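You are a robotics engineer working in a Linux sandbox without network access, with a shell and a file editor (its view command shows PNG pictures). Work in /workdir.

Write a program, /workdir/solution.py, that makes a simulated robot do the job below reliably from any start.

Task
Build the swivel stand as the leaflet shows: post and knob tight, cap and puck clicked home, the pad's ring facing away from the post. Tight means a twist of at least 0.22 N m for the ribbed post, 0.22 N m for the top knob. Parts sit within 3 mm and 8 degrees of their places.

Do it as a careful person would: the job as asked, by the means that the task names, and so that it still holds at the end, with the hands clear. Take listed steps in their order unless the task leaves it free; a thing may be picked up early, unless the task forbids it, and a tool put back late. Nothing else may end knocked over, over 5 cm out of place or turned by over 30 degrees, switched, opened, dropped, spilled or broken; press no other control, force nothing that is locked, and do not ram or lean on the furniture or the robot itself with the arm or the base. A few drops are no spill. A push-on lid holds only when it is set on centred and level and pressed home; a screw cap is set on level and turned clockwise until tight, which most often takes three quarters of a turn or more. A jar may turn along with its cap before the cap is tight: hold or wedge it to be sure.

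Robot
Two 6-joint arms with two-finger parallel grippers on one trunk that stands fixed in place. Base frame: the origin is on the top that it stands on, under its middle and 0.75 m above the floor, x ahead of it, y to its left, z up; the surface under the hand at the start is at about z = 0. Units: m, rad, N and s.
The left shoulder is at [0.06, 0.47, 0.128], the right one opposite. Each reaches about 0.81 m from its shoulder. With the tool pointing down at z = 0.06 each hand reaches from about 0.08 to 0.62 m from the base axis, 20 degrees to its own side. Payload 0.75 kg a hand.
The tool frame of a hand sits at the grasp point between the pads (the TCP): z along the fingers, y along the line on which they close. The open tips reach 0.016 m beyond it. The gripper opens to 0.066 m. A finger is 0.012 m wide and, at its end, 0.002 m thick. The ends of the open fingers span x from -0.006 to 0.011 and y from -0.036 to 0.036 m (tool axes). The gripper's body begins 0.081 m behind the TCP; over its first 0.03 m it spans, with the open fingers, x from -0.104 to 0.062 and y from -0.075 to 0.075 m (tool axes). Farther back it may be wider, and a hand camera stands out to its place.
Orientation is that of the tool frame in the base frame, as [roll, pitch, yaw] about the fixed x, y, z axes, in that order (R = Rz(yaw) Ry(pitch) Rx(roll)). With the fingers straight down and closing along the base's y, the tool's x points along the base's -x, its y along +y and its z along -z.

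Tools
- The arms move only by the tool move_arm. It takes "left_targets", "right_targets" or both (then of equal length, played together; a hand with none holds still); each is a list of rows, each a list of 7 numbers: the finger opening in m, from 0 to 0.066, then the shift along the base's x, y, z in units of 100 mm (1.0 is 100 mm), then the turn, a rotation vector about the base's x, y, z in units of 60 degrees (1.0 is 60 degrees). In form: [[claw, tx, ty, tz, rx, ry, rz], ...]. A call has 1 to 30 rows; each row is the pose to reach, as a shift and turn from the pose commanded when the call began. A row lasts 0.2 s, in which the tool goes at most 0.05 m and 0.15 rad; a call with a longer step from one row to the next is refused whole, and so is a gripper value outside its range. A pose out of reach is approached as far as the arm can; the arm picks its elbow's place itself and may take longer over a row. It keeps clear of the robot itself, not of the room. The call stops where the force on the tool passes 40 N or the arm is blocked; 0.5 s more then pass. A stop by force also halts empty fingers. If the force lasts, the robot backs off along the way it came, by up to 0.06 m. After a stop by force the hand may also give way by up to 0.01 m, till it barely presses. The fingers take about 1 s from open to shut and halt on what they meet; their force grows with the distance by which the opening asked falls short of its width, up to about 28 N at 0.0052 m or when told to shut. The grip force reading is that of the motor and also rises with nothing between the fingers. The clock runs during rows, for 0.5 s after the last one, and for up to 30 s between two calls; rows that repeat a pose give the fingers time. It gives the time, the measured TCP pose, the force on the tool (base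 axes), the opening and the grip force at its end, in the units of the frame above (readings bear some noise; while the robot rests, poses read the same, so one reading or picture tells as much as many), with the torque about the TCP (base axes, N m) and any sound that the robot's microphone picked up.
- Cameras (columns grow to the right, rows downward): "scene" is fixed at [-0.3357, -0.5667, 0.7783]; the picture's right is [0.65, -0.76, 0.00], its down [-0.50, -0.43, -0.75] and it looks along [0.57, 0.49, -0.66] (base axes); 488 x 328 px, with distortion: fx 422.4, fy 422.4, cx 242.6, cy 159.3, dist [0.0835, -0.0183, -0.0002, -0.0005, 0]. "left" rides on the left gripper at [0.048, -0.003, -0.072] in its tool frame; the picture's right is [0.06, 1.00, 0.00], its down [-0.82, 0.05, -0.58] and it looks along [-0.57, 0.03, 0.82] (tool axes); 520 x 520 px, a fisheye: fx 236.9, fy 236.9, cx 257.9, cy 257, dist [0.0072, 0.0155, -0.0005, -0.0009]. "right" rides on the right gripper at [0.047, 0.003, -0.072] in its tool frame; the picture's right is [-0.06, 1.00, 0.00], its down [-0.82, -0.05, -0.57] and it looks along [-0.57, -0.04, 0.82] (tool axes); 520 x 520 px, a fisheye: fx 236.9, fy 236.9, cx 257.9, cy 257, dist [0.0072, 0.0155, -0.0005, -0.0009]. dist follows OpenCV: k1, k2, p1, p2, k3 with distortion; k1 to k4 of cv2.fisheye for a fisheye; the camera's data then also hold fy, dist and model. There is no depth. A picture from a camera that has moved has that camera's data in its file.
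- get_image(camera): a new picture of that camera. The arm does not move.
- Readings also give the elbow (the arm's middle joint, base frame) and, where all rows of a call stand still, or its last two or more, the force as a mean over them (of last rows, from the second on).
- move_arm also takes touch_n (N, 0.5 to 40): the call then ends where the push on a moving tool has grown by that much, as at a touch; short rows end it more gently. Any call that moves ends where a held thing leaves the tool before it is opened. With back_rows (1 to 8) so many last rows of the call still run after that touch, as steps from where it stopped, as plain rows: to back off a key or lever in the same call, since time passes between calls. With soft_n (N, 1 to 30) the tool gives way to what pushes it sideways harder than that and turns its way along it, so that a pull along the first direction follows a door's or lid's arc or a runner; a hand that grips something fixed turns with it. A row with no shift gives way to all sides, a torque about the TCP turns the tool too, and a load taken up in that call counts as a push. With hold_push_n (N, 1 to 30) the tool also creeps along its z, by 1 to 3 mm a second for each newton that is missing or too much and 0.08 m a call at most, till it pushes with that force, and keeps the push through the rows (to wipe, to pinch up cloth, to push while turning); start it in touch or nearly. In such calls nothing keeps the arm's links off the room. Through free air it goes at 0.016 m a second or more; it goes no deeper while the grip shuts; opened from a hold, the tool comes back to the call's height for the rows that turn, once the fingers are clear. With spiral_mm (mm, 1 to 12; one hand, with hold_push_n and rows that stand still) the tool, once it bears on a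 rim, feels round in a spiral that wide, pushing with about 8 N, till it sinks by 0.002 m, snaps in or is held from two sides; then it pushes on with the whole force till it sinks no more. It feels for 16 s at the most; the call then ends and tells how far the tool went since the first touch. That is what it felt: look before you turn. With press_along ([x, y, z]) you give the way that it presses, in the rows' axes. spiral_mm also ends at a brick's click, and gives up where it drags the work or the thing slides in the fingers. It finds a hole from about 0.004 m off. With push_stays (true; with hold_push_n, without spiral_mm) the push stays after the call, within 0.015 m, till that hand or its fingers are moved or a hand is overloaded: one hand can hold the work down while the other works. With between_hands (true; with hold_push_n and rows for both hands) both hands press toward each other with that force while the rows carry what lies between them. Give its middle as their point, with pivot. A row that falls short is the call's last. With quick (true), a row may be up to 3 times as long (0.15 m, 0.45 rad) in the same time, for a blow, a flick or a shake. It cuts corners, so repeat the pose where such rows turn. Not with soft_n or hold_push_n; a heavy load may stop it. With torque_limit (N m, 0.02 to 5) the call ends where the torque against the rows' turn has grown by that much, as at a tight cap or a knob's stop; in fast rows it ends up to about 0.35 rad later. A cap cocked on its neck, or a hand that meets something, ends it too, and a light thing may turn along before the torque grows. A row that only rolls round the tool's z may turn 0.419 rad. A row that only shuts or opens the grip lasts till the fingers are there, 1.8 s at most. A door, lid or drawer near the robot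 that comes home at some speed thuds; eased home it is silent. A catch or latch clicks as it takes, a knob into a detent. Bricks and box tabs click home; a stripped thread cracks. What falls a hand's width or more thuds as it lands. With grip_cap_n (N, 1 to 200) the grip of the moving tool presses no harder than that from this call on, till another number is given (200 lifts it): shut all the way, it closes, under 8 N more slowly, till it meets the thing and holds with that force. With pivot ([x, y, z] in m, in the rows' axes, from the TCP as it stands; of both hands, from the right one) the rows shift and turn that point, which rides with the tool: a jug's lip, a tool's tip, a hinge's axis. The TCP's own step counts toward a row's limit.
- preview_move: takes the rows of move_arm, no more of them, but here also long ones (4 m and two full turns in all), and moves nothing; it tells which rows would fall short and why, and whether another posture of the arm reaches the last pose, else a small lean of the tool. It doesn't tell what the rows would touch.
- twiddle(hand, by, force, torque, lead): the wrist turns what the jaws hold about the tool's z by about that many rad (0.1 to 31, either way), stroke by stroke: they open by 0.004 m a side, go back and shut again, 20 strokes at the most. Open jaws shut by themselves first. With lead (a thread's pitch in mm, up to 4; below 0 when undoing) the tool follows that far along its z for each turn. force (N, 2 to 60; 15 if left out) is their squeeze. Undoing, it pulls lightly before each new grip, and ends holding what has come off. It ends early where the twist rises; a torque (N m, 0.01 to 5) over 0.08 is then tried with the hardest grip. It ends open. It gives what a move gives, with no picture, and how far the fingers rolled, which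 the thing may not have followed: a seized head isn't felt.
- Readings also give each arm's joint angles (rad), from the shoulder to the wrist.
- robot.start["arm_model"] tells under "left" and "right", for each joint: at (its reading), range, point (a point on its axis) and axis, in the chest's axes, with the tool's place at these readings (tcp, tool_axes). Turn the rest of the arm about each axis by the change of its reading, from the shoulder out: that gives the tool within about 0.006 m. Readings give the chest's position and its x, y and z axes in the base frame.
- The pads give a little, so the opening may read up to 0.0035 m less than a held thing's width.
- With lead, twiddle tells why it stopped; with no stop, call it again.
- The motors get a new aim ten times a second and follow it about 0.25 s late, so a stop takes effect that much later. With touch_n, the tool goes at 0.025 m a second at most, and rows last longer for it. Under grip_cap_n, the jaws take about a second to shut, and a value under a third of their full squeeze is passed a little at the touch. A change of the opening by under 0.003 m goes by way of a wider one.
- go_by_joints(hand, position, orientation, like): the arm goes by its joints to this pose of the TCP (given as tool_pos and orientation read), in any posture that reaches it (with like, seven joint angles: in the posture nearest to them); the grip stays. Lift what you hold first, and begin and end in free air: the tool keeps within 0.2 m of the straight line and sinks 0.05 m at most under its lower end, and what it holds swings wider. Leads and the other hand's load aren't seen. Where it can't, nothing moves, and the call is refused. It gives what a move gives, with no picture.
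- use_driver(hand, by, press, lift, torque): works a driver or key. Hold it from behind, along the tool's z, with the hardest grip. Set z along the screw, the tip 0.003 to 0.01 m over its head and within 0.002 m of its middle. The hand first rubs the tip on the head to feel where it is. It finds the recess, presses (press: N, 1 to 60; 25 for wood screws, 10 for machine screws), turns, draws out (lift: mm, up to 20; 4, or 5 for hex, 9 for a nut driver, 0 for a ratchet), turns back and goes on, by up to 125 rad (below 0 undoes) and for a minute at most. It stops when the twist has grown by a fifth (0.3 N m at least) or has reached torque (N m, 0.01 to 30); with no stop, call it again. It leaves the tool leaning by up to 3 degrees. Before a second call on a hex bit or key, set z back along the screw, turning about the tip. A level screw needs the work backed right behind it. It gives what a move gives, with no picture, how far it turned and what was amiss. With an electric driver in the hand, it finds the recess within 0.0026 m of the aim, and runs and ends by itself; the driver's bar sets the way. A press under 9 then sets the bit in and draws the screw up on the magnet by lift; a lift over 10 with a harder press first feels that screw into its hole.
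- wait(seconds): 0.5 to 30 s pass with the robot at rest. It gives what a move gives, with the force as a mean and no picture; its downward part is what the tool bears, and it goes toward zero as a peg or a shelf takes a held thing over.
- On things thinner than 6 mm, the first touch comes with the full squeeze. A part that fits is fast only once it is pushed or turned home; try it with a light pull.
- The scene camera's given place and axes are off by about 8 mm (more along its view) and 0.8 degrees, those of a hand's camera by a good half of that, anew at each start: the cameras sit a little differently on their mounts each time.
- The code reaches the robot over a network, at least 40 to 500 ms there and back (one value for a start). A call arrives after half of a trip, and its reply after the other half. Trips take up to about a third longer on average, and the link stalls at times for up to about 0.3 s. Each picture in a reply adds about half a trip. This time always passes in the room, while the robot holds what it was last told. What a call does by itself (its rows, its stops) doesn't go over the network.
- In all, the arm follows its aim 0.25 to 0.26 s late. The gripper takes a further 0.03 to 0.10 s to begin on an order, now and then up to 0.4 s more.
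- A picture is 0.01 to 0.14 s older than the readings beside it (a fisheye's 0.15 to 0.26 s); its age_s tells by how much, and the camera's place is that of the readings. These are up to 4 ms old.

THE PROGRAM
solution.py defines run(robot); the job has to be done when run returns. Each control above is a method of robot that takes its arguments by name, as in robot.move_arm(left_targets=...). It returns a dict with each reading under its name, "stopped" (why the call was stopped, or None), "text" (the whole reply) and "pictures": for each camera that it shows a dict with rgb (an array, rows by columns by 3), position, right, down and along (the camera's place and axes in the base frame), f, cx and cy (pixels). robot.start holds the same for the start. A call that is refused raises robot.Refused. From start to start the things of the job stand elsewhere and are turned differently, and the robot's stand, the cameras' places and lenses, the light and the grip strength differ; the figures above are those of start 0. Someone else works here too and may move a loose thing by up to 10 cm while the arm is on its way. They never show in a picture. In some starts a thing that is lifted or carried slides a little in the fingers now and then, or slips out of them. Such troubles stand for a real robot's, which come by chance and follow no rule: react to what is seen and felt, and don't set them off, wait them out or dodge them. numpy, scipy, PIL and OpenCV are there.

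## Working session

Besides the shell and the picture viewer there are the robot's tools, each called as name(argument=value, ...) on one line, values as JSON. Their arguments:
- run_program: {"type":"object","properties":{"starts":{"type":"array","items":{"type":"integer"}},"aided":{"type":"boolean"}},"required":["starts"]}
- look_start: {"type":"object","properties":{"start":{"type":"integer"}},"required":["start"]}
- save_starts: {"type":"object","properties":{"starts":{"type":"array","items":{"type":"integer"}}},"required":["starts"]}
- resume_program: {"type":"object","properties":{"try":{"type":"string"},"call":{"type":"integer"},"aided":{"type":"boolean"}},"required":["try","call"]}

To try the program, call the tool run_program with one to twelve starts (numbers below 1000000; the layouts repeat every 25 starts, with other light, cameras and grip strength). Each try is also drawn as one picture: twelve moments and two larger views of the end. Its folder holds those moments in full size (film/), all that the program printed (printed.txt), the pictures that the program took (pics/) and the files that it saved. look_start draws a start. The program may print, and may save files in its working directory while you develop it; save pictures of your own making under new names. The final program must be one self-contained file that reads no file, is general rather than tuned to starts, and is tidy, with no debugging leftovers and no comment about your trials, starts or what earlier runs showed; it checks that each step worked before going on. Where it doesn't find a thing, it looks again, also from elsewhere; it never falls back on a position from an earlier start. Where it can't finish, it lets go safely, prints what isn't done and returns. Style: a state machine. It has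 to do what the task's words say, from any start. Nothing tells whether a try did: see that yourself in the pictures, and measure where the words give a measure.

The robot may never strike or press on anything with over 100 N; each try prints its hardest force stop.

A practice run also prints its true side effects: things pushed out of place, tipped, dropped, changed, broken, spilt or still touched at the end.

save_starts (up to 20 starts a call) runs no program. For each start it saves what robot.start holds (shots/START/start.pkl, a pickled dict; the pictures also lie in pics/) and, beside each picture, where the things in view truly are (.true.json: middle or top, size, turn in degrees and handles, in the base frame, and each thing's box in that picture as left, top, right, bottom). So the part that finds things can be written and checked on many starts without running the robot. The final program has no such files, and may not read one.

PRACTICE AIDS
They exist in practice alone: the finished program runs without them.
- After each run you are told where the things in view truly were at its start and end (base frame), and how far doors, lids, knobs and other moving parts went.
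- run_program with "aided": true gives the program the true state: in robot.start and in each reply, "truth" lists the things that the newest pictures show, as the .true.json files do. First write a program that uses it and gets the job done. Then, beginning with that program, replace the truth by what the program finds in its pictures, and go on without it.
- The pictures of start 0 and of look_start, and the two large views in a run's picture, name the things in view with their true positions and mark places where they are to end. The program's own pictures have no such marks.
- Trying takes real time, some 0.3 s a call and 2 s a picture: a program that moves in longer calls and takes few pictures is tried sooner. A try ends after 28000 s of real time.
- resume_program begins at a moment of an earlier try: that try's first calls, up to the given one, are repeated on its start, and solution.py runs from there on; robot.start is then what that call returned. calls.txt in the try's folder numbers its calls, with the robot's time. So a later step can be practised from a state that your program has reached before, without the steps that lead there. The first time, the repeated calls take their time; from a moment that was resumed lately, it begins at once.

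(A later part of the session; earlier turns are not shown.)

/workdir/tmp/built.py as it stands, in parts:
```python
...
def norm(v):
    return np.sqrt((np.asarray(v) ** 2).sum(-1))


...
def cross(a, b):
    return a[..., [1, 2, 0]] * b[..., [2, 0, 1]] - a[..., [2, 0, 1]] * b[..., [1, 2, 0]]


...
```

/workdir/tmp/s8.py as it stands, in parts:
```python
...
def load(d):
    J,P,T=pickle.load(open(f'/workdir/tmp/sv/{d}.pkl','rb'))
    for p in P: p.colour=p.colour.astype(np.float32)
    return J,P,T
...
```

run_program(starts=[156,158,159,160,161,162,163,164,165,166,167,168])

```text
start 156: the program ran to its end; ended at 1466 s after 988 calls; force stops 0; side effects: none; picture: runs/034_start156/film.png
truly, at the start (base frame, m): round base plate middle [0.307, 0.028, 0.03], turned -90.0 degrees; steel slug middle [0.282, -0.138, 0.007], turned 121.0 degrees; steel slug middle [0.099, 0.256, 0.007], turned -59.0 degrees; steel slug middle [0.183, -0.037, 0.007], turned -35.0 degrees; steel slug middle [0.139, 0.039, 0.007], turned -130.0 degrees; base cover middle [0.384, 0.414, 0.017], turned 128.0 degrees; silver trim ring middle [0.281, 0.205, 0.004], turned -149.0 degrees; white glide ring middle [0.369, -0.172, 0.004], turned 118.0 degrees; white glide ring middle [0.229, -0.378, 0.004], turned 100.0 degrees; two armed collar middle [0.051, -0.113, 0.017], turned -6.0 degrees; pinned link middle [0.303, -0.312, 0.014], turned 178.0 degrees; pad socket middle [0.353, -0.241, 0.018], turned -14.0 degrees; ring marked pad middle [0.405, -0.343, 0.069], turned -90.0 degrees; watch cradle middle [0.523, -0.256, 0.013], turned 143.0 degrees; ribbed post middle [0.372, 0.142, 0.043], turned -117.0 degrees; top knob middle [0.125, -0.244,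 0.01], turned 123.0 degrees
truly, at the end (base frame, m): round base plate middle [0.226, -0.015, 0.03], turned -109.0 degrees; base cover middle [0.225, -0.015, 0.022], turned 61.0 degrees; silver trim ring middle [0.226, -0.014, 0.043], turned -157.0 degrees; white glide ring middle [0.226, -0.015, 0.117], turned 141.0 degrees; two armed collar middle [0.242, -0.015, 0.112], turned -12.0 degrees; pinned link middle [0.218, -0.05, 0.118], turned -13.0 degrees; pad socket middle [0.175, -0.04, 0.137], turned 167.0 degrees; ring marked pad middle [0.174, -0.04, 0.196], turned -13.0 degrees; watch cradle middle [0.27, 0.019, 0.118], turned -168.0 degrees; ribbed post middle [0.226, -0.015, 0.09], turned -163.0 degrees; top knob middle [0.226, -0.015, 0.131], turned 103.0 degrees; red pin cap middle [0.262, -0.059, 0.127], turned -100.0 degrees; white watch puck middle [0.27, 0.019, 0.132], turned 2.0 degrees; spare link middle [0.32, -0.785, 0.008], turned 4.0 degrees; lead hank middle [0.461, -0.78, 0.011], turned -5.0 degrees
The post is tight, with a twist of 0.35 N m.
The knob is tight, with a twist of 0.45 N m.
The stand is built.

start 158: the program ran to its end; ended at 1505 s after 1057 calls; force stops 0; side effects: none; picture: runs/034_start158/film.png
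truly, at the start (base frame, m): round base plate middle [0.35, 0.058, 0.03], turned 113.0 degrees; steel slug middle [0.073, 0.246, 0.007], turned -16.0 degrees; steel slug middle [0.56, 0.247, 0.007], turned 147.0 degrees; steel slug middle [0.283, 0.185, 0.007], turned 175.0 degrees; steel slug middle [0.228, 0.231, 0.007], turned -142.0 degrees; base cover middle [0.332, 0.353, 0.017], turned -94.0 degrees; silver trim ring middle [0.506, 0.365, 0.004], turned 18.0 degrees; white glide ring middle [0.146, -0.325, 0.004], turned 42.0 degrees; white glide ring middle [0.222, -0.06, 0.004], turned -67.0 degrees; two armed collar middle [0.172, 0.134, 0.017], turned 176.0 degrees; pinned link middle [0.208, -0.195, 0.014], turned -121.0 degrees; pad socket middle [0.399, -0.23, 0.018], turned 179.0 degrees; ring marked pad middle [0.405, -0.343, 0.069], turned -90.0 degrees; watch cradle middle [0.326, -0.254, 0.013], turned -99.0 degrees; ribbed post middle [0.341, 0.22, 0.043], turned -110.0 degrees; top knob middle [0.164, 0.035, 0.01], turned 110.0 degrees
truly, at the end (base frame, m): round base plate middle [0.205, -0.018, 0.03], turned 87.0 degrees; base cover middle [0.205, -0.017, 0.022], turned -145.0 degrees; silver trim ring middle [0.204, -0.018, 0.043], turned -43.0 degrees; white glide ring middle [0.204, -0.018, 0.117], turned 66.0 degrees; two armed collar middle [0.22, -0.021, 0.112], turned -21.0 degrees; pinned link middle [0.192, -0.052, 0.118], turned -21.0 degrees; pad socket middle [0.149, -0.036, 0.137], turned 159.0 degrees; ring marked pad middle [0.148, -0.036, 0.196], turned -21.0 degrees; watch cradle middle [0.253, 0.009, 0.118], turned -151.0 degrees; ribbed post middle [0.205, -0.018, 0.09], turned -155.0 degrees; top knob middle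 [0.205, -0.018, 0.131], turned 97.0 degrees; red pin cap middle [0.233, -0.067, 0.127], turned -67.0 degrees; white watch puck middle [0.253, 0.009, 0.132], turned 163.0 degrees; spare link middle [0.32, -0.785, 0.008], turned 4.0 degrees; lead hank middle [0.461, -0.78, 0.011], turned -5.0 degrees
Setback: the slug has shifted in the fingers.
The post is tight, with a twist of 0.38 N m.
Setback: the glide is not where it was.
The knob is tight, with a twist of 0.37 N m.
The stand is built.

start 159: the program ran to its end; ended at 1574 s after 968 calls; force stops 0; side effects: none; picture: runs/034_start159/film.png
truly, at the start (base frame, m): round base plate middle [0.299, 0.051, 0.03], turned -96.0 degrees; steel slug middle [0.057, 0.088, 0.007], turned 131.0 degrees; steel slug middle [0.171, 0.026, 0.007], turned -15.0 degrees; steel slug middle [0.123, 0.12, 0.007], turned -2.0 degrees; steel slug middle [0.447, 0.11, 0.007], turned -143.0 degrees; base cover middle [0.175, 0.309, 0.017], turned -18.0 degrees; silver trim ring middle [0.353, 0.193, 0.004], turned 37.0 degrees; white glide ring middle [0.196, -0.083, 0.004], turned 118.0 degrees; white glide ring middle [0.226, -0.178, 0.004], turned -16.0 degrees; two armed collar middle [0.543, -0.257, 0.017], turned 19.0 degrees; pinned link middle [0.365, -0.477, 0.014], turned 75.0 degrees; pad socket middle [0.399, -0.225, 0.018], turned 179.0 degrees; ring marked pad middle [0.405, -0.343, 0.069], turned -90.0 degrees; watch cradle middle [0.388, -0.105, 0.013], turned 142.0 degrees; ribbed post middle [0.34, 0.406, 0.043], turned 175.0 degrees; top knob middle [0.078, -0.14, 0.01], turned 165.0 degrees
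truly, at the end (base frame, m): round base plate middle [0.21, -0.011, 0.03], turned -111.0 degrees; base cover middle [0.21, -0.012, 0.022], turned -99.0 degrees; silver trim ring middle [0.209, -0.012, 0.043], turned 10.0 degrees; white glide ring middle [0.21, -0.011, 0.117], turned 121.0 degrees; two armed collar middle [0.225, -0.01, 0.112], turned -7.0 degrees; pinned link middle [0.205, -0.046, 0.118], turned -8.0 degrees; pad socket middle [0.16, -0.04, 0.137], turned 172.0 degrees; ring marked pad middle [0.159, -0.039, 0.196], turned -8.0 degrees; watch cradle middle [0.25, 0.026, 0.118], turned 159.0 degrees; top knob middle [0.21, -0.011, 0.131], turned 123.0 degrees; red pin cap middle [0.249, -0.052, 0.127], turned 157.0 degrees; white watch puck middle [0.25, 0.026, 0.132], turned -176.0 degrees; spare link middle [0.32, -0.785, 0.008], turned 4.0 degrees; lead hank middle [0.461, -0.78, 0.011], turned -5.0 degrees
Setback: the slug has shifted in the fingers.
The post is tight, with a twist of 0.66 N m.
The knob is tight, with a twist of 0.58 N m.
The stand is built.

start 160: the program ran to its end; ended at 1869 s after 1048 calls; force stops 0; side effects: none; picture: runs/034_start160/film.png
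truly, at the start (base frame, m): round base plate middle [0.303, 0.052, 0.03], turned -91.0 degrees; steel slug middle [0.122, 0.08, 0.007], turned -12.0 degrees; steel slug middle [0.378, 0.201, 0.007], turned 10.0 degrees; steel slug middle [0.263, -0.098, 0.007], turned 64.0 degrees; steel slug middle [0.419, 0.001, 0.007], turned 24.0 degrees; base cover middle [0.133, 0.266, 0.017], turned 175.0 degrees; silver trim ring middle [0.288, 0.204, 0.004], turned -109.0 degrees; white glide ring middle [0.185, 0.044, 0.004], turned 0.0 degrees; white glide ring middle [0.127, -0.3, 0.004], turned 6.0 degrees; two armed collar middle [0.133, -0.111, 0.017], turned -21.0 degrees; pinned link middle [0.224, -0.449, 0.014], turned 36.0 degrees; pad socket middle [0.458, -0.235, 0.018], turned -42.0 degrees; ring marked pad middle [0.405, -0.343, 0.069], turned -90.0 degrees; watch cradle middle [0.331, -0.497, 0.013], turned -100.0 degrees; ribbed post middle [0.393, 0.381, 0.043], turned -72.0 degrees; top knob middle [0.261, -0.286, 0.01], turned 29.0 degrees
truly, at the end (base frame, m): round base plate middle [0.2, -0.004, 0.03], turned -113.0 degrees; base cover middle [0.199, -0.004, 0.022], turned 167.0 degrees; white glide ring middle [0.2, -0.003, 0.117], turned 18.0 degrees; two armed collar middle [0.216, -0.006, 0.112], turned -20.0 degrees; pinned link middle [0.188, -0.037, 0.118], turned -20.0 degrees; pad socket middle [0.145, -0.022, 0.137], turned -21.0 degrees; ring marked pad middle [0.144, -0.022, 0.196], turned -22.0 degrees; watch cradle middle [0.248, 0.023, 0.118], turned -3.0 degrees; top knob middle [0.2, -0.004, 0.131], turned 51.0 degrees; red pin cap middle [0.229, -0.053, 0.127], turned 128.0 degrees; white watch puck middle [0.248, 0.023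, 0.132], turned -66.0 degrees; spare link middle [0.32, -0.785, 0.008], turned 4.0 degrees; lead hank middle [0.461, -0.78, 0.011], turned -5.0 degrees
The post is tight, with a twist of 0.47 N m.
The knob is tight, with a twist of 0.34 N m.
The stand is built.

start 161: the program ran to its end; ended at 1411 s after 969 calls; force stops 0; side effects: none; picture: runs/034_start161/film.png
truly, at the start (base frame, m): round base plate middle [0.162, 0.007, 0.03], turned -172.0 degrees; steel slug middle [0.457, 0.14, 0.007], turned -124.0 degrees; steel slug middle [0.251, 0.137, 0.007], turned -76.0 degrees; steel slug middle [0.186, 0.224, 0.007], turned -69.0 degrees; steel slug middle [0.28, -0.056, 0.007], turned -45.0 degrees; base cover middle [0.347, 0.371, 0.017], turned 22.0 degrees; silver trim ring middle [0.314, 0.229, 0.004], turned 136.0 degrees; white glide ring middle [0.512, -0.246, 0.004], turned -10.0 degrees; white glide ring middle [0.457, -0.02, 0.004], turned 146.0 degrees; two armed collar middle [0.334, -0.162, 0.017], turned -19.0 degrees; pinned link middle [0.253, -0.293, 0.014], turned -51.0 degrees; pad socket middle [0.345, -0.382, 0.018], turned 77.0 degrees; ring marked pad middle [0.405, -0.343, 0.069], turned -90.0 degrees; watch cradle middle [0.072, -0.287, 0.013], turned 91.0 degrees; ribbed post middle [0.383, 0.072, 0.043], turned -167.0 degrees; top knob middle [0.202, -0.13, 0.01], turned 80.0 degrees
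truly, at the end (base frame, m): round base plate middle [0.192, -0.002, 0.03], turned -168.0 degrees; base cover middle [0.192, -0.002, 0.022], turned -42.0 degrees; silver trim ring middle [0.192, -0.002, 0.043], turned 96.0 degrees; white glide ring middle [0.192, -0.002, 0.117], turned 37.0 degrees; two armed collar middle [0.208, -0.005, 0.112], turned -19.0 degrees; pinned link middle [0.18, -0.037, 0.118], turned -19.0 degrees; pad socket middle [0.137, -0.023, 0.137], turned 162.0 degrees; ring marked pad middle [0.136, -0.022, 0.196], turned -18.0 degrees; watch cradle middle [0.239, 0.026, 0.118], turned 71.0 degrees; ribbed post middle [0.192, -0.002, 0.09], turned 156.0 degrees; top knob middle [0.192, -0.002, 0.131], turned -153.0 degrees; red pin cap middle [0.222, -0.051, 0.127], turned -107.0 degrees; white watch puck middle [0.239, 0.026, 0.132], turned -178.0 degrees; spare link middle [0.32, -0.785, 0.008], turned 4.0 degrees; lead hank middle [0.461, -0.78, 0.011], turned -5.0 degrees
Setback: the left arm stopped in row 7 (left hand): the held thing left the tool; the commanded pose is now the measured one.
The post is tight, with a twist of 0.43 N m.
The knob is tight, with a twist of 0.37 N m.
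The stand is built.

start 162: the program ran to its end; ended at 1461 s after 1030 calls; force stops 0; side effects: none; picture: runs/034_start162/film.png
truly, at the start (base frame, m): round base plate middle [0.363, -0.003, 0.03], turned 52.0 degrees; steel slug middle [0.318, 0.141, 0.007], turned -76.0 degrees; steel slug middle [0.158, 0.169, 0.007], turned 20.0 degrees; steel slug middle [0.118, 0.055, 0.007], turned 166.0 degrees; steel slug middle [0.438, 0.441, 0.007], turned 66.0 degrees; base cover middle [0.231, 0.386, 0.017], turned 161.0 degrees; silver trim ring middle [0.284, 0.254, 0.004], turned -49.0 degrees; white glide ring middle [0.197, 0.104, 0.004], turned -8.0 degrees; white glide ring middle [0.369, -0.147, 0.004], turned -57.0 degrees; two armed collar middle [0.164, -0.063, 0.017], turned 169.0 degrees; pinned link middle [0.165, -0.246, 0.014], turned 60.0 degrees; pad socket middle [0.32, -0.247, 0.018], turned 130.0 degrees; ring marked pad middle [0.405, -0.343, 0.069], turned -90.0 degrees; watch cradle middle [0.28, -0.353, 0.013], turned -119.0 degrees; ribbed post middle [0.384, 0.229, 0.043], turned 111.0 degrees; top knob middle [0.452, -0.136, 0.01], turned -172.0 degrees
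truly, at the end (base frame, m): round base plate middle [0.209, -0.024, 0.03], turned 73.0 degrees; base cover middle [0.208, -0.024, 0.022], turned 101.0 degrees; silver trim ring middle [0.208, -0.024, 0.043], turned -79.0 degrees; white glide ring middle [0.209, -0.024, 0.091], turned -45.0 degrees; white glide ring middle [0.209, -0.024, 0.117], turned -33.0 degrees; two armed collar middle [0.224, -0.022, 0.112], turned -4.0 degrees; pinned link middle [0.206, -0.058, 0.118], turned -6.0 degrees; pad socket middle [0.161, -0.054, 0.137], turned 175.0 degrees; ring marked pad middle [0.16, -0.054, 0.196], turned -5.0 degrees; watch cradle middle [0.247, 0.016, 0.118], turned -104.0 degrees; ribbed post middle [0.209, -0.024, 0.09], turned 53.0 degrees; top knob middle [0.209, -0.024, 0.131], turned -163.0 degrees; red pin cap middle [0.25, -0.063, 0.127], turned 29.0 degrees; white watch puck middle [0.247, 0.016, 0.132], turned 168.0 degrees; spare link middle [0.32, -0.785, 0.008], turned 4.0 degrees; lead hank middle [0.461, -0.78, 0.011], turned -5.0 degrees
The post is tight, with a twist of 0.52 N m.
The knob is tight, with a twist of 0.36 N m.
The stand is built.

start 163: the program ran to its end; ended at 1410 s after 963 calls; force stops 0; side effects: none; picture: runs/034_start163/film.png
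truly, at the start (base frame, m): round base plate middle [0.256, 0.081, 0.03], turned 56.0 degrees; steel slug middle [0.264, 0.261, 0.007], turned -67.0 degrees; steel slug middle [0.325, -0.053, 0.007], turned -136.0 degrees; steel slug middle [0.37, 0.229, 0.007], turned -37.0 degrees; steel slug middle [0.41, -0.026, 0.007], turned -157.0 degrees; base cover middle [0.441, 0.434, 0.017], turned 118.0 degrees; silver trim ring middle [0.152, 0.305, 0.004], turned 84.0 degrees; white glide ring middle [0.494, -0.194, 0.004], turned 92.0 degrees; white glide ring middle [0.431, -0.143, 0.004], turned -99.0 degrees; two armed collar middle [0.309, -0.229, 0.017], turned 169.0 degrees; pinned link middle [0.584, -0.217, 0.014], turned 39.0 degrees; pad socket middle [0.514, -0.331, 0.018], turned -156.0 degrees; ring marked pad middle [0.405, -0.343, 0.069], turned -90.0 degrees; watch cradle middle [0.239, -0.364, 0.013], turned -35.0 degrees; ribbed post middle [0.082, 0.242, 0.043], turned 164.0 degrees; top knob middle [0.079, -0.121, 0.01], turned 4.0 degrees
truly, at the end (base frame, m): round base plate middle [0.178, 0.008, 0.03], turned 37.0 degrees; base cover middle [0.177, 0.008, 0.022], turned 42.0 degrees; silver trim ring middle [0.177, 0.008, 0.043], turned 93.0 degrees; white glide ring middle [0.178, 0.008, 0.117], turned -166.0 degrees; two armed collar middle [0.193, 0.006, 0.112], turned -17.0 degrees; pinned link middle [0.167, -0.028, 0.118], turned -16.0 degrees; pad socket middle [0.124, -0.015, 0.137], turned 164.0 degrees; ring marked pad middle [0.123, -0.015, 0.196], turned -16.0 degrees; watch cradle middle [0.224, 0.038, 0.118], turned -50.0 degrees; ribbed post middle [0.178, 0.008, 0.09], turned 141.0 degrees; top knob middle [0.178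, 0.008, 0.131], turned -14.0 degrees; red pin cap middle [0.21, -0.04, 0.127], turned -77.0 degrees; white watch puck middle [0.224, 0.038, 0.132], turned -46.0 degrees; spare link middle [0.32, -0.785, 0.008], turned 4.0 degrees; lead hank middle [0.461, -0.78, 0.011], turned -5.0 degrees
The post is tight, with a twist of 0.33 N m.
The knob is tight, with a twist of 0.42 N m.
The stand is built.

start 164: the program ran to its end; ended at 1534 s after 1049 calls; force stops 0; side effects: none; picture: runs/034_start164/film.png
truly, at the start (base frame, m): round base plate middle [0.305, 0.037, 0.03], turned -90.0 degrees; steel slug middle [0.389, 0.172, 0.007], turned 34.0 degrees; steel slug middle [0.315, 0.218, 0.007], turned 129.0 degrees; steel slug middle [0.221, 0.171, 0.007], turned -101.0 degrees; steel slug middle [0.358, 0.297, 0.007], turned -167.0 degrees; base cover middle [0.253, 0.358, 0.017], turned -1.0 degrees; silver trim ring middle [0.427, 0.248, 0.004], turned -101.0 degrees; white glide ring middle [0.45, 0.066, 0.004], turned -18.0 degrees; white glide ring middle [0.193, 0.077, 0.004], turned 12.0 degrees; two armed collar middle [0.397, -0.133, 0.017], turned 41.0 degrees; pinned link middle [0.28, -0.24, 0.014], turned 111.0 degrees; pad socket middle [0.241, -0.112, 0.018], turned -154.0 degrees; ring marked pad middle [0.405, -0.343, 0.069], turned -90.0 degrees; watch cradle middle [0.453, -0.237, 0.013], turned 59.0 degrees; ribbed post middle [0.42, -0.001, 0.043], turned 50.0 degrees; top knob middle [0.507, -0.172, 0.01], turned 157.0 degrees
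truly, at the end (base frame, m): round base plate middle [0.173, 0.01, 0.03], turned -97.0 degrees; base cover middle [0.173, 0.01, 0.022], turned -45.0 degrees; silver trim ring middle [0.173, 0.01, 0.043], turned -154.0 degrees; white glide ring middle [0.173, 0.01, 0.117], turned -47.0 degrees; white glide ring middle [0.173, 0.01, 0.091], turned -4.0 degrees; two armed collar middle [0.189, 0.012, 0.112], turned -3.0 degrees; pinned link middle [0.172, -0.026, 0.118], turned -3.0 degrees; pad socket middle [0.126, -0.024, 0.136], turned 177.0 degrees; ring marked pad middle [0.124, -0.025, 0.194], turned -3.0 degrees; watch cradle middle [0.211, 0.05, 0.118], turned -154.0 degrees; ribbed post middle [0.173, 0.01, 0.09], turned 1.0 degrees; top knob middle [0.173, 0.01, 0.131], turned 115.0 degrees; red pin cap middle [0.216, -0.028, 0.127], turned 93.0 degrees; white watch puck middle [0.211, 0.05, 0.132], turned 11.0 degrees; spare link middle [0.32, -0.785, 0.008], turned 4.0 degrees; lead hank middle [0.461, -0.78, 0.011], turned -5.0 degrees
Setback: the left arm stopped in row 10 (left hand): the held thing left the tool; the commanded pose is now the measured one.
Setback: the left arm stopped in row 9 (left hand): the held thing left the tool; the commanded pose is now the measured one.
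The post is tight, with a twist of 0.39 N m.
The knob is tight, with a twist of 0.45 N m.
The stand is built.

start 165: the program ran to its end; ended at 1545 s after 1007 calls; force stops 0; side effects: none; picture: runs/034_start165/film.png
truly, at the start (base frame, m): round base plate middle [0.322, -0.082, 0.03], turned 12.0 degrees; steel slug middle [0.415, 0.26, 0.007], turned 107.0 degrees; steel slug middle [0.389, 0.314, 0.007], turned 56.0 degrees; steel slug middle [0.248, 0.163, 0.007], turned 0.0 degrees; steel slug middle [0.283, 0.069, 0.007], turned -108.0 degrees; base cover middle [0.175, 0.329, 0.017], turned 110.0 degrees; silver trim ring middle [0.434, 0.103, 0.004], turned -6.0 degrees; white glide ring middle [0.177, 0.14, 0.004], turned -177.0 degrees; white glide ring middle [0.107, -0.1, 0.004], turned 69.0 degrees; two armed collar middle [0.113, -0.322, 0.017], turned 143.0 degrees; pinned link middle [0.376, -0.457, 0.014], turned 161.0 degrees; pad socket middle [0.114, -0.212, 0.018], turned 137.0 degrees; ring marked pad middle [0.405, -0.343, 0.069], turned -90.0 degrees; watch cradle middle [0.286, -0.371, 0.013], turned 144.0 degrees; ribbed post middle [0.339, 0.426, 0.043], turned 46.0 degrees; top knob middle [0.482, -0.234, 0.01], turned 98.0 degrees
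truly, at the end (base frame, m): round base plate middle [0.211, -0.025, 0.03], turned 2.0 degrees; base cover middle [0.211, -0.025, 0.022], turned 131.0 degrees; white glide ring middle [0.211, -0.025, 0.117], turned -139.0 degrees; two armed collar middle [0.227, -0.024, 0.112], turned -9.0 degrees; pinned link middle [0.206, -0.061, 0.118], turned -8.0 degrees; pad socket middle [0.161, -0.055, 0.137], turned 171.0 degrees; ring marked pad middle [0.16, -0.055, 0.196], turned -9.0 degrees; watch cradle middle [0.254, 0.011, 0.118], turned -81.0 degrees; top knob middle [0.211, -0.025, 0.131], turned -162.0 degrees; red pin cap middle [0.25, -0.067, 0.127], turned -167.0 degrees; white watch puck middle [0.254, 0.011, 0.132], turned 85.0 degrees; spare link middle [0.32, -0.785, 0.008], turned 4.0 degrees; lead hank middle [0.461, -0.78, 0.011], turned -5.0 degrees
Setback: the slug is not where it was.
The post is tight, with a twist of 0.44 N m.
The knob is tight, with a twist of 0.36 N m.
Setback: the cap has shifted in the fingers.
The stand is built.

start 166: the program ran to its end; ended at 1385 s after 995 calls; force stops 0; side effects: none; picture: runs/034_start166/film.png
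truly, at the start (base frame, m): round base plate middle [0.3, 0.029, 0.03], turned -84.0 degrees; steel slug middle [0.528, 0.293, 0.007], turned 140.0 degrees; steel slug middle [0.059, 0.278, 0.007], turned -169.0 degrees; steel slug middle [0.353, 0.182, 0.007], turned 167.0 degrees; steel slug middle [0.201, 0.144, 0.007], turned 74.0 degrees; base cover middle [0.354, 0.35, 0.017], turned -50.0 degrees; silver trim ring middle [0.423, 0.044, 0.004], turned 154.0 degrees; white glide ring middle [0.2, -0.095, 0.004], turned -7.0 degrees; white glide ring middle [0.302, -0.295, 0.004], turned 42.0 degrees; two armed collar middle [0.304, -0.175, 0.017], turned -86.0 degrees; pinned link middle [0.163, -0.186, 0.014], turned -2.0 degrees; pad socket middle [0.086, -0.232, 0.018], turned 78.0 degrees; ring marked pad middle [0.405, -0.343, 0.069], turned -90.0 degrees; watch cradle middle [0.343, -0.429, 0.013], turned 50.0 degrees; ribbed post middle [0.136, 0.12, 0.043], turned 123.0 degrees; top knob middle [0.42, -0.107, 0.01], turned 129.0 degrees
truly, at the end (base frame, m): round base plate middle [0.201, -0.002, 0.03], turned -51.0 degrees; base cover middle [0.201, -0.002, 0.022], turned -48.0 degrees; silver trim ring middle [0.202, -0.002, 0.043], turned 177.0 degrees; white glide ring middle [0.201, -0.002, 0.091], turned 46.0 degrees; white glide ring middle [0.202, -0.002, 0.117], turned 141.0 degrees; two armed collar middle [0.212, 0.009, 0.112], turned 38.0 degrees; pinned link middle [0.223, -0.031, 0.118], turned 37.0 degrees; pad socket middle [0.188, -0.058, 0.137], turned 37.0 degrees; ring marked pad middle [0.187, -0.059, 0.196], turned 38.0 degrees; watch cradle middle [0.204, 0.053, 0.118], turned 133.0 degrees; ribbed post middle [0.201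, -0.002, 0.09], turned 155.0 degrees; top knob middle [0.201, -0.002, 0.131], turned -160.0 degrees; red pin cap middle [0.259, -0.004, 0.127], turned 137.0 degrees; white watch puck middle [0.204, 0.053, 0.132], turned 137.0 degrees; spare link middle [0.32, -0.785, 0.008], turned 4.0 degrees; lead hank middle [0.461, -0.78, 0.011], turned -5.0 degrees
The post is tight, with a twist of 0.55 N m.
The knob is tight, with a twist of 0.41 N m.
The stand is built.

start 167: the program ran to its end; ended at 1585 s after 985 calls; force stops 0; side effects: none; picture: runs/034_start167/film.png
truly, at the start (base frame, m): round base plate middle [0.133, 0.045, 0.03], turned 92.0 degrees; steel slug middle [0.368, 0.051, 0.007], turned 154.0 degrees; steel slug middle [0.393, 0.186, 0.007], turned -78.0 degrees; steel slug middle [0.426, 0.238, 0.007], turned 16.0 degrees; steel slug middle [0.287, 0.197, 0.007], turned -15.0 degrees; base cover middle [0.253, 0.494, 0.017], turned -45.0 degrees; silver trim ring middle [0.373, -0.026, 0.004], turned 112.0 degrees; white glide ring middle [0.374, -0.236, 0.004], turned 101.0 degrees; white glide ring middle [0.526, -0.14, 0.004], turned 112.0 degrees; two armed collar middle [0.375, -0.126, 0.017], turned 14.0 degrees; pinned link middle [0.19, -0.163, 0.014], turned -115.0 degrees; pad socket middle [0.334, -0.333, 0.018], turned -131.0 degrees; ring marked pad middle [0.405, -0.343, 0.069], turned -90.0 degrees; watch cradle middle [0.251, -0.315, 0.013], turned 43.0 degrees; ribbed post middle [0.291, 0.294, 0.043], turned -91.0 degrees; top knob middle [0.243, 0.009, 0.01], turned 89.0 degrees
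truly, at the end (base frame, m): round base plate middle [0.198, -0.018, 0.03], turned 86.0 degrees; base cover middle [0.198, -0.018, 0.022], turned -127.0 degrees; white glide ring middle [0.198, -0.018, 0.117], turned 77.0 degrees; two armed collar middle [0.213, -0.021, 0.112], turned -20.0 degrees; pinned link middle [0.185, -0.051, 0.118], turned -21.0 degrees; pad socket middle [0.143, -0.035, 0.137], turned -21.0 degrees; ring marked pad middle [0.142, -0.035, 0.196], turned -20.0 degrees; watch cradle middle [0.246, 0.008, 0.118], turned 68.0 degrees; ribbed post middle [0.198, -0.018, 0.09], turned -158.0 degrees; top knob middle [0.198, -0.018, 0.131], turned 59.0 degrees; red pin cap middle [0.227, -0.068, 0.127], turned 59.0 degrees; white watch puck middle [0.246, 0.008, 0.132], turned -129.0 degrees; spare link middle [0.32, -0.785, 0.008], turned 4.0 degrees; lead hank middle [0.461, -0.78, 0.011], turned -5.0 degrees; swivel stand leaflet middle [0.59, 0.139, 0.133], turned -86.0 degrees
The post is tight, with a twist of 0.58 N m.
The knob is tight, with a twist of 0.45 N m.
Setback: the puck has shifted in the fingers.
The stand is built.

start 168: the program ran to its end; ended at 1444 s after 959 calls; force stops 0; side effects: none; picture: runs/034_start168/film.png
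truly, at the start (base frame, m): round base plate middle [0.206, 0.024, 0.03], turned 175.0 degrees; steel slug middle [0.31, 0.147, 0.007], turned -62.0 degrees; steel slug middle [0.375, 0.05, 0.007], turned 99.0 degrees; steel slug middle [0.09, 0.069, 0.007], turned 7.0 degrees; steel slug middle [0.436, 0.038, 0.007], turned -24.0 degrees; base cover middle [0.223, 0.397, 0.017], turned -40.0 degrees; silver trim ring middle [0.221, 0.252, 0.004], turned -77.0 degrees; white glide ring middle [0.385, -0.233, 0.004], turned 99.0 degrees; white glide ring middle [0.2, -0.316, 0.004], turned -120.0 degrees; two armed collar middle [0.299, -0.477, 0.017], turned -78.0 degrees; pinned link middle [0.565, -0.305, 0.014], turned 82.0 degrees; pad socket middle [0.268, -0.274, 0.018], turned 26.0 degrees; ring marked pad middle [0.405, -0.343, 0.069], turned -90.0 degrees; watch cradle middle [0.446, -0.15, 0.013], turned -108.0 degrees; ribbed post middle [0.284, 0.204, 0.043], turned -11.0 degrees; top knob middle [0.168, -0.116, 0.01], turned 84.0 degrees
truly, at the end (base frame, m): round base plate middle [0.234, -0.015, 0.03], turned 160.0 degrees; base cover middle [0.234, -0.015, 0.022], turned -105.0 degrees; silver trim ring middle [0.234, -0.015, 0.043], turned -126.0 degrees; white glide ring middle [0.234, -0.015, 0.117], turned -107.0 degrees; two armed collar middle [0.251, -0.015, 0.112], turned -11.0 degrees; pinned link middle [0.228, -0.049, 0.118], turned -12.0 degrees; pad socket middle [0.184, -0.04, 0.137], turned -12.0 degrees; ring marked pad middle [0.183, -0.04, 0.196], turned -12.0 degrees; watch cradle middle [0.278, 0.02, 0.118], turned -103.0 degrees; ribbed post middle [0.234, -0.015, 0.09], turned -59.0 degrees; top knob middle [0.234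, -0.015, 0.131], turned -92.0 degrees; red pin cap middle [0.272, -0.059, 0.127], turned 63.0 degrees; white watch puck middle [0.278, 0.02, 0.132], turned -154.0 degrees; spare link middle [0.32, -0.785, 0.008], turned 4.0 degrees; lead hank middle [0.461, -0.78, 0.011], turned -5.0 degrees
The post is tight, with a twist of 0.53 N m.
The knob is tight, with a twist of 0.56 N m.
The stand is built.
```

```bash
cd /workdir && cp solution.py tmp/final_034.py && ls runs/034_start156 runs/034_start156/film && ls runs/034_start156/pics | wc -l && tail -5 runs/034_start156/calls.txt | cut -c1-400 && cat tmp/pics.py && python -c "
from PIL import Image
print(Image.open('runs/034_start156/film.png').size)"; df -h /workdir | tail -1
```

```text
runs/034_start156:
calls.txt
film
film.png
pics
printed.txt
solution.py

runs/034_start156/film:
00_0s.png
01_43s.png
02_119s.png
03_175s.png
04_247s.png
05_348s.png
06_484s.png
07_665s.png
08_912s.png
09_1067s.png
10_1250s.png
11_1466s.png
542
984 1457.9 s move_arm
985 1459.5 s move_arm
986 1461.8 s move_arm
987 1461.9 s get_image
988 1465.8 s move_arm
import sys,glob,cv2,numpy as np,os
d,a,b=sys.argv[1],int(sys.argv[2]),int(sys.argv[3]); k=int((sys.argv+[1])[4])
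F=sorted((int(os.path.basename(f).split('_')[0]),f) for f in glob.glob(f'runs/{d}/pics/*.png')); F=[x for x in F if a<=x[0]<=b][::k]; ims=[]
for n,f in F:
    im=cv2.resize((255*(cv2.imread(f)[440:40:-1,460:60:-1]/255.)**.7).astype(np.uint8),(240,240),interpolation=cv2.INTER_AREA); cv2.putText(im,os.path.basename(f)[:-7],(3,15),0,.5,(0,0,255)); ims.append(im)
while len(ims)%5: ims.append(0*im)
cv2.imwrite('tmp/a.png',np.vstack([np.hstack(ims[i:i+5]) for i in range(0,len(ims),5)]))
(1280, 1000)
/dev/vda        252G  8.4G   73G  11% /
```

View /workdir/runs/034_start164/film.png

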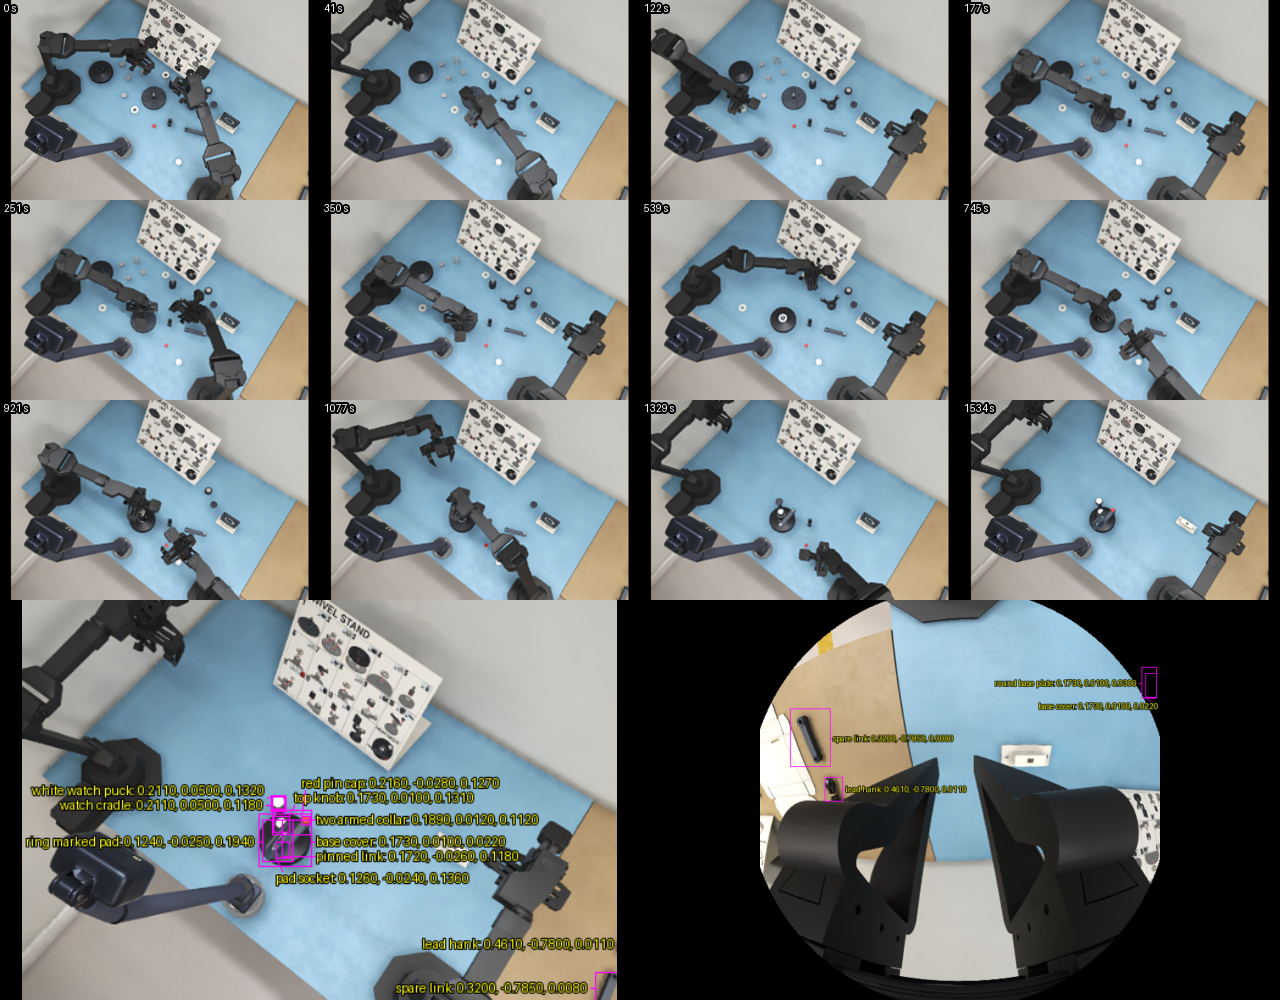

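```bash
cd /workdir && export OPENBLAS_NUM_THREADS=1 && ls runs/034_start156/pics | tail -4 && cat runs/034_start156/pics/$(ls runs/034_start156/pics | grep json | tail -1) && cat runs/034_start156/printed.txt | cut -c1-300 && python -c "
import cv2; print(cv2.imread('runs/034_start156/film/11_1466s.png').shape)"; head -30 runs/034_start156/calls.txt | tr '\n' ';'
```

```text
997_right.json
997_right.png
998_left.json
998_left.png
{"position": [0.2275, 0.1374, 0.2798], "right": [0.1127, 0.7544, -0.6467], "down": [0.8961, 0.2041, 0.3943], "along": [0.4294, -0.624, -0.6529], "f": 236.9, "cx": 257.9, "cy": 257.0, "fy": 236.9, "dist": [0.0072, 0.0155, -0.0005, -0.0009], "model": "fisheye", "age_s": 0.252}The post is tight, with a twist of 0.35 N m.
The knob is tight, with a twist of 0.45 N m.
The stand is built.
(400, 640, 3)
1 1.3 s go_by_joints;2 3.8 s move_arm;3 4.7 s go_by_joints;4 8.5 s move_arm;5 8.6 s get_image;6 11.4 s move_arm;7 11.5 s get_image;8 14.6 s move_arm;9 14.8 s get_image;10 18.3 s move_arm;11 18.4 s get_image;12 22.1 s move_arm;13 22.3 s get_image;14 25.4 s move_arm;15 25.5 s get_image;16 29.1 s move_arm;17 29.2 s get_image;18 32.3 s move_arm;19 32.5 s get_image;20 35.8 s move_arm;21 39.7 s move_arm;22 39.8 s get_image;23 42.5 s move_arm;24 42.7 s get_image;25 45.8 s move_arm;26 45.9 s get_image;27 49.5 s move_arm;28 49.6 s get_image;29 53.3 s move_arm;30 53.4 s get_image;
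```

```bash
cd /workdir && export OPENBLAS_NUM_THREADS=1 && cat > tmp/endv.py <<'EOF'
import sys,glob,cv2,numpy as np,os,json
run=sys.argv[1]
def pics(d): return sorted((int(os.path.basename(f).split('_')[0]),f) for f in glob.glob(f'{d}/pics/*.png') if 'scene' not in f)
def upright(f,target,size,n=210):
    c=json.load(open(f[:-3]+'json')); eye=np.array(c['position']); R=np.stack([c['right'],c['down'],c['along']],1)
    z=np.array(target)-eye; dist=np.linalg.norm(z); z/=dist; x=np.cross(z,[0,0,1.]); x/=np.linalg.norm(x); y=np.cross(z,x)
    u,v=np.meshgrid(*[np.linspace(-1,1,n)*size/dist]*2); r=(z+u[...,None]*x+v[...,None]*y)@R
    th=np.arctan2(np.hypot(r[...,0],r[...,1]),r[...,2]); k=c['dist']; d=th*(1+k[0]*th**2+k[1]*th**4+k[2]*th**6+k[3]*th**8)/np.hypot(r[...,0],r[...,1])
    im=cv2.remap(cv2.imread(f),(c['f']*d*r[...,0]+c['cx']).astype('f'),(c['f']*d*r[...,1]+c['cy']).astype('f'),cv2.INTER_CUBIC)
    return (255*(im/255.)**.7).astype(np.uint8)
if __name__=='__main__':
    ims=[]
    for d in sorted(glob.glob(f'runs/{run}_start*')):
        P=pics(d); e=cv2.imread(sorted(glob.glob(d+'/film/*.png'))[-1])[160:300,225:365]
        e=cv2.resize((255*(e/255.)**.7).astype(np.uint8),(210,210),interpolation=cv2.INTER_CUBIC); cv2.putText(e,d[-3:],(3,15),0,.5,(0,0,255))
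        side=min(P[-2:],key=lambda p:json.load(open(p[1][:-3]+'json'))['position'][2])
        ims+=[e,upright(side[1],(0.19,-0.02,0.13),0.15)]
    while len(ims)%6: ims.append(0*e)
    cv2.imwrite('tmp/a.png',np.vstack([np.hstack(ims[i:i+6]) for i in range(0,len(ims),6)]))
EOF
python tmp/endv.py 034
```

```text
(no output)
```

View /workdir/tmp/a.png

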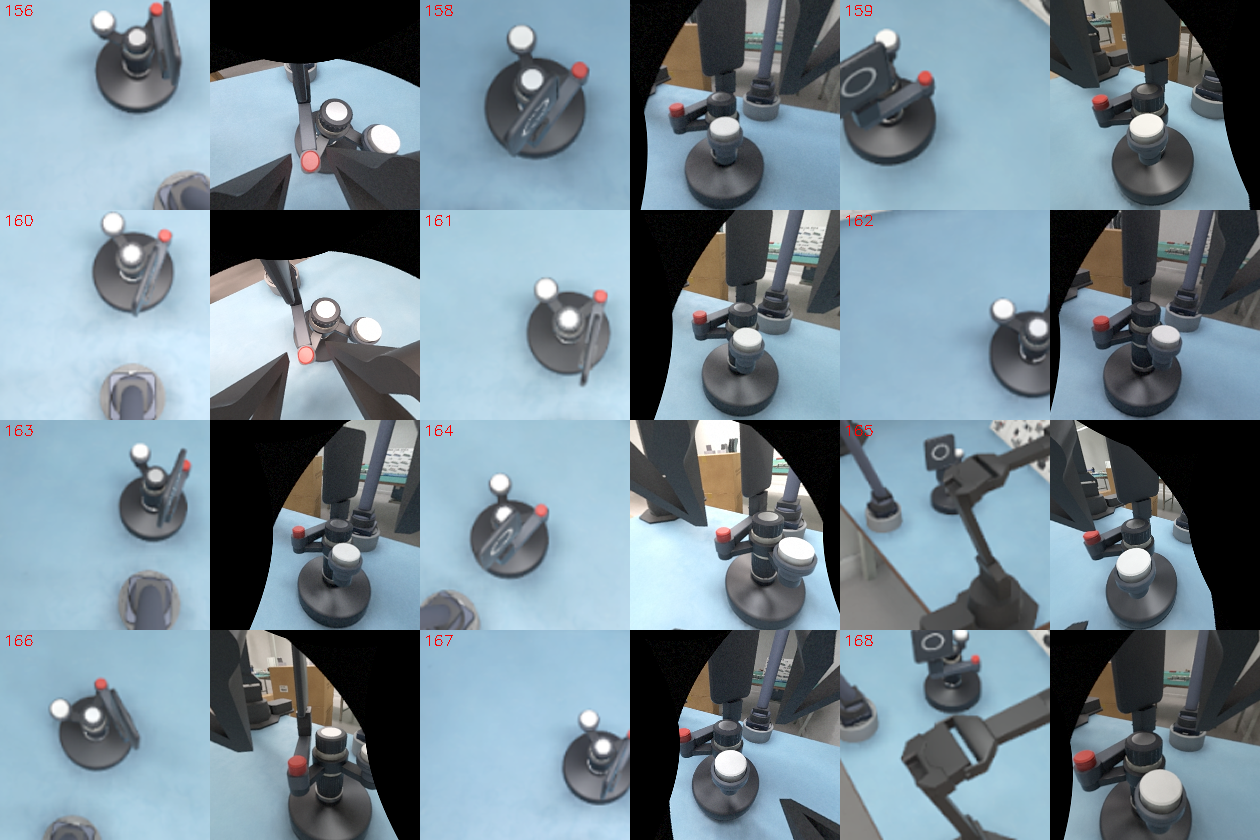

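```bash
cd /workdir && export OPENBLAS_NUM_THREADS=1 && grep -h "sounds" runs/030_*/printed.txt runs/029_*/printed.txt runs/028_*/printed.txt runs/027_*/printed.txt runs/026_*/printed.txt 2>/dev/null | cut -c1-80; grep -l "sounds ssp" runs/0[23]*/printed.txt; cat tmp/n.sh; python tmp/pics.py 034_start156 930 1000 1; ls runs/030_start148
```

```text
next None sounds ss setbacks 1 min 50
next None sounds ss setbacks 1 min 45
next None sounds ssps setbacks 2 min 54
next None sounds ssps setbacks 2 min 46
next None sounds ss setbacks 1 min 45
next None sounds ss setbacks 5 min 50
next None sounds ss setbacks 2 min 44
next None sounds sspsps setbacks 2 min 43
next None sounds ss setbacks 1 min 44
next None sounds ss setbacks 2 min 55
next None sounds ss setbacks 0 min 44
next None sounds ss setbacks 0 min 48
next collar sounds  setbacks 4 min 24
next collar sounds  setbacks 3 min 21
next slug 1 sounds  setbacks 40 min 80
next slug 1 sounds  setbacks 2 min 8
next knob sounds  setbacks 15 min 37
next slug 1 sounds  setbacks 58 min 80
next collar sounds  setbacks 9 min 23
next collar sounds  setbacks 10 min 24
next slug 1 sounds  setbacks 47 min 80
next collar sounds  setbacks 5 min 26
next link sounds  setbacks 5 min 41
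next slug 1 sounds  setbacks 53 min 80
runs/023_start101/printed.txt
runs/023_start104/printed.txt
runs/023_start118/printed.txt
runs/023_start121/printed.txt
runs/023_start123/printed.txt
runs/030_start147/printed.txt
runs/030_start148/printed.txt
runs/030_start152/printed.txt
#!/bin/bash
# notes of a run between two calls
awk -F'[][]' -v a=$2 -v b=$3 '$2>=a && $2<=b' /workdir/runs/$1/notes.txt | grep -a -v -E "CHECKPOINT|refit (leaflet|holder)|  roll " | sed 's/  */ /g; s/\[ /[/g; s/ \]/]/g' | cut -c1-${4:-150}
calls.txt
ck_1011.pkl
ck_102.pkl
ck_119.pkl
ck_128.pkl
ck_148.pkl
ck_158.pkl
ck_180.pkl
ck_190.pkl
ck_213.pkl
ck_223.pkl
ck_251.pkl
ck_260.pkl
ck_286.pkl
ck_296.pkl
ck_427.pkl
ck_43.pkl
ck_436.pkl
ck_466.pkl
ck_475.pkl
ck_502.pkl
ck_510.pkl
ck_541.pkl
ck_552.pkl
ck_58.pkl
ck_73.pkl
ck_746.pkl
ck_754.pkl
ck_775.pkl
ck_783.pkl
ck_819.pkl
ck_830.pkl
ck_838.pkl
ck_846.pkl
ck_856.pkl
ck_880.pkl
ck_891.pkl
ck_921.pkl
ck_931.pkl
ck_94.pkl
ck_956.pkl
ck_964.pkl
film.png
looks.pkl
notes.txt
printed.txt
solution.py
```

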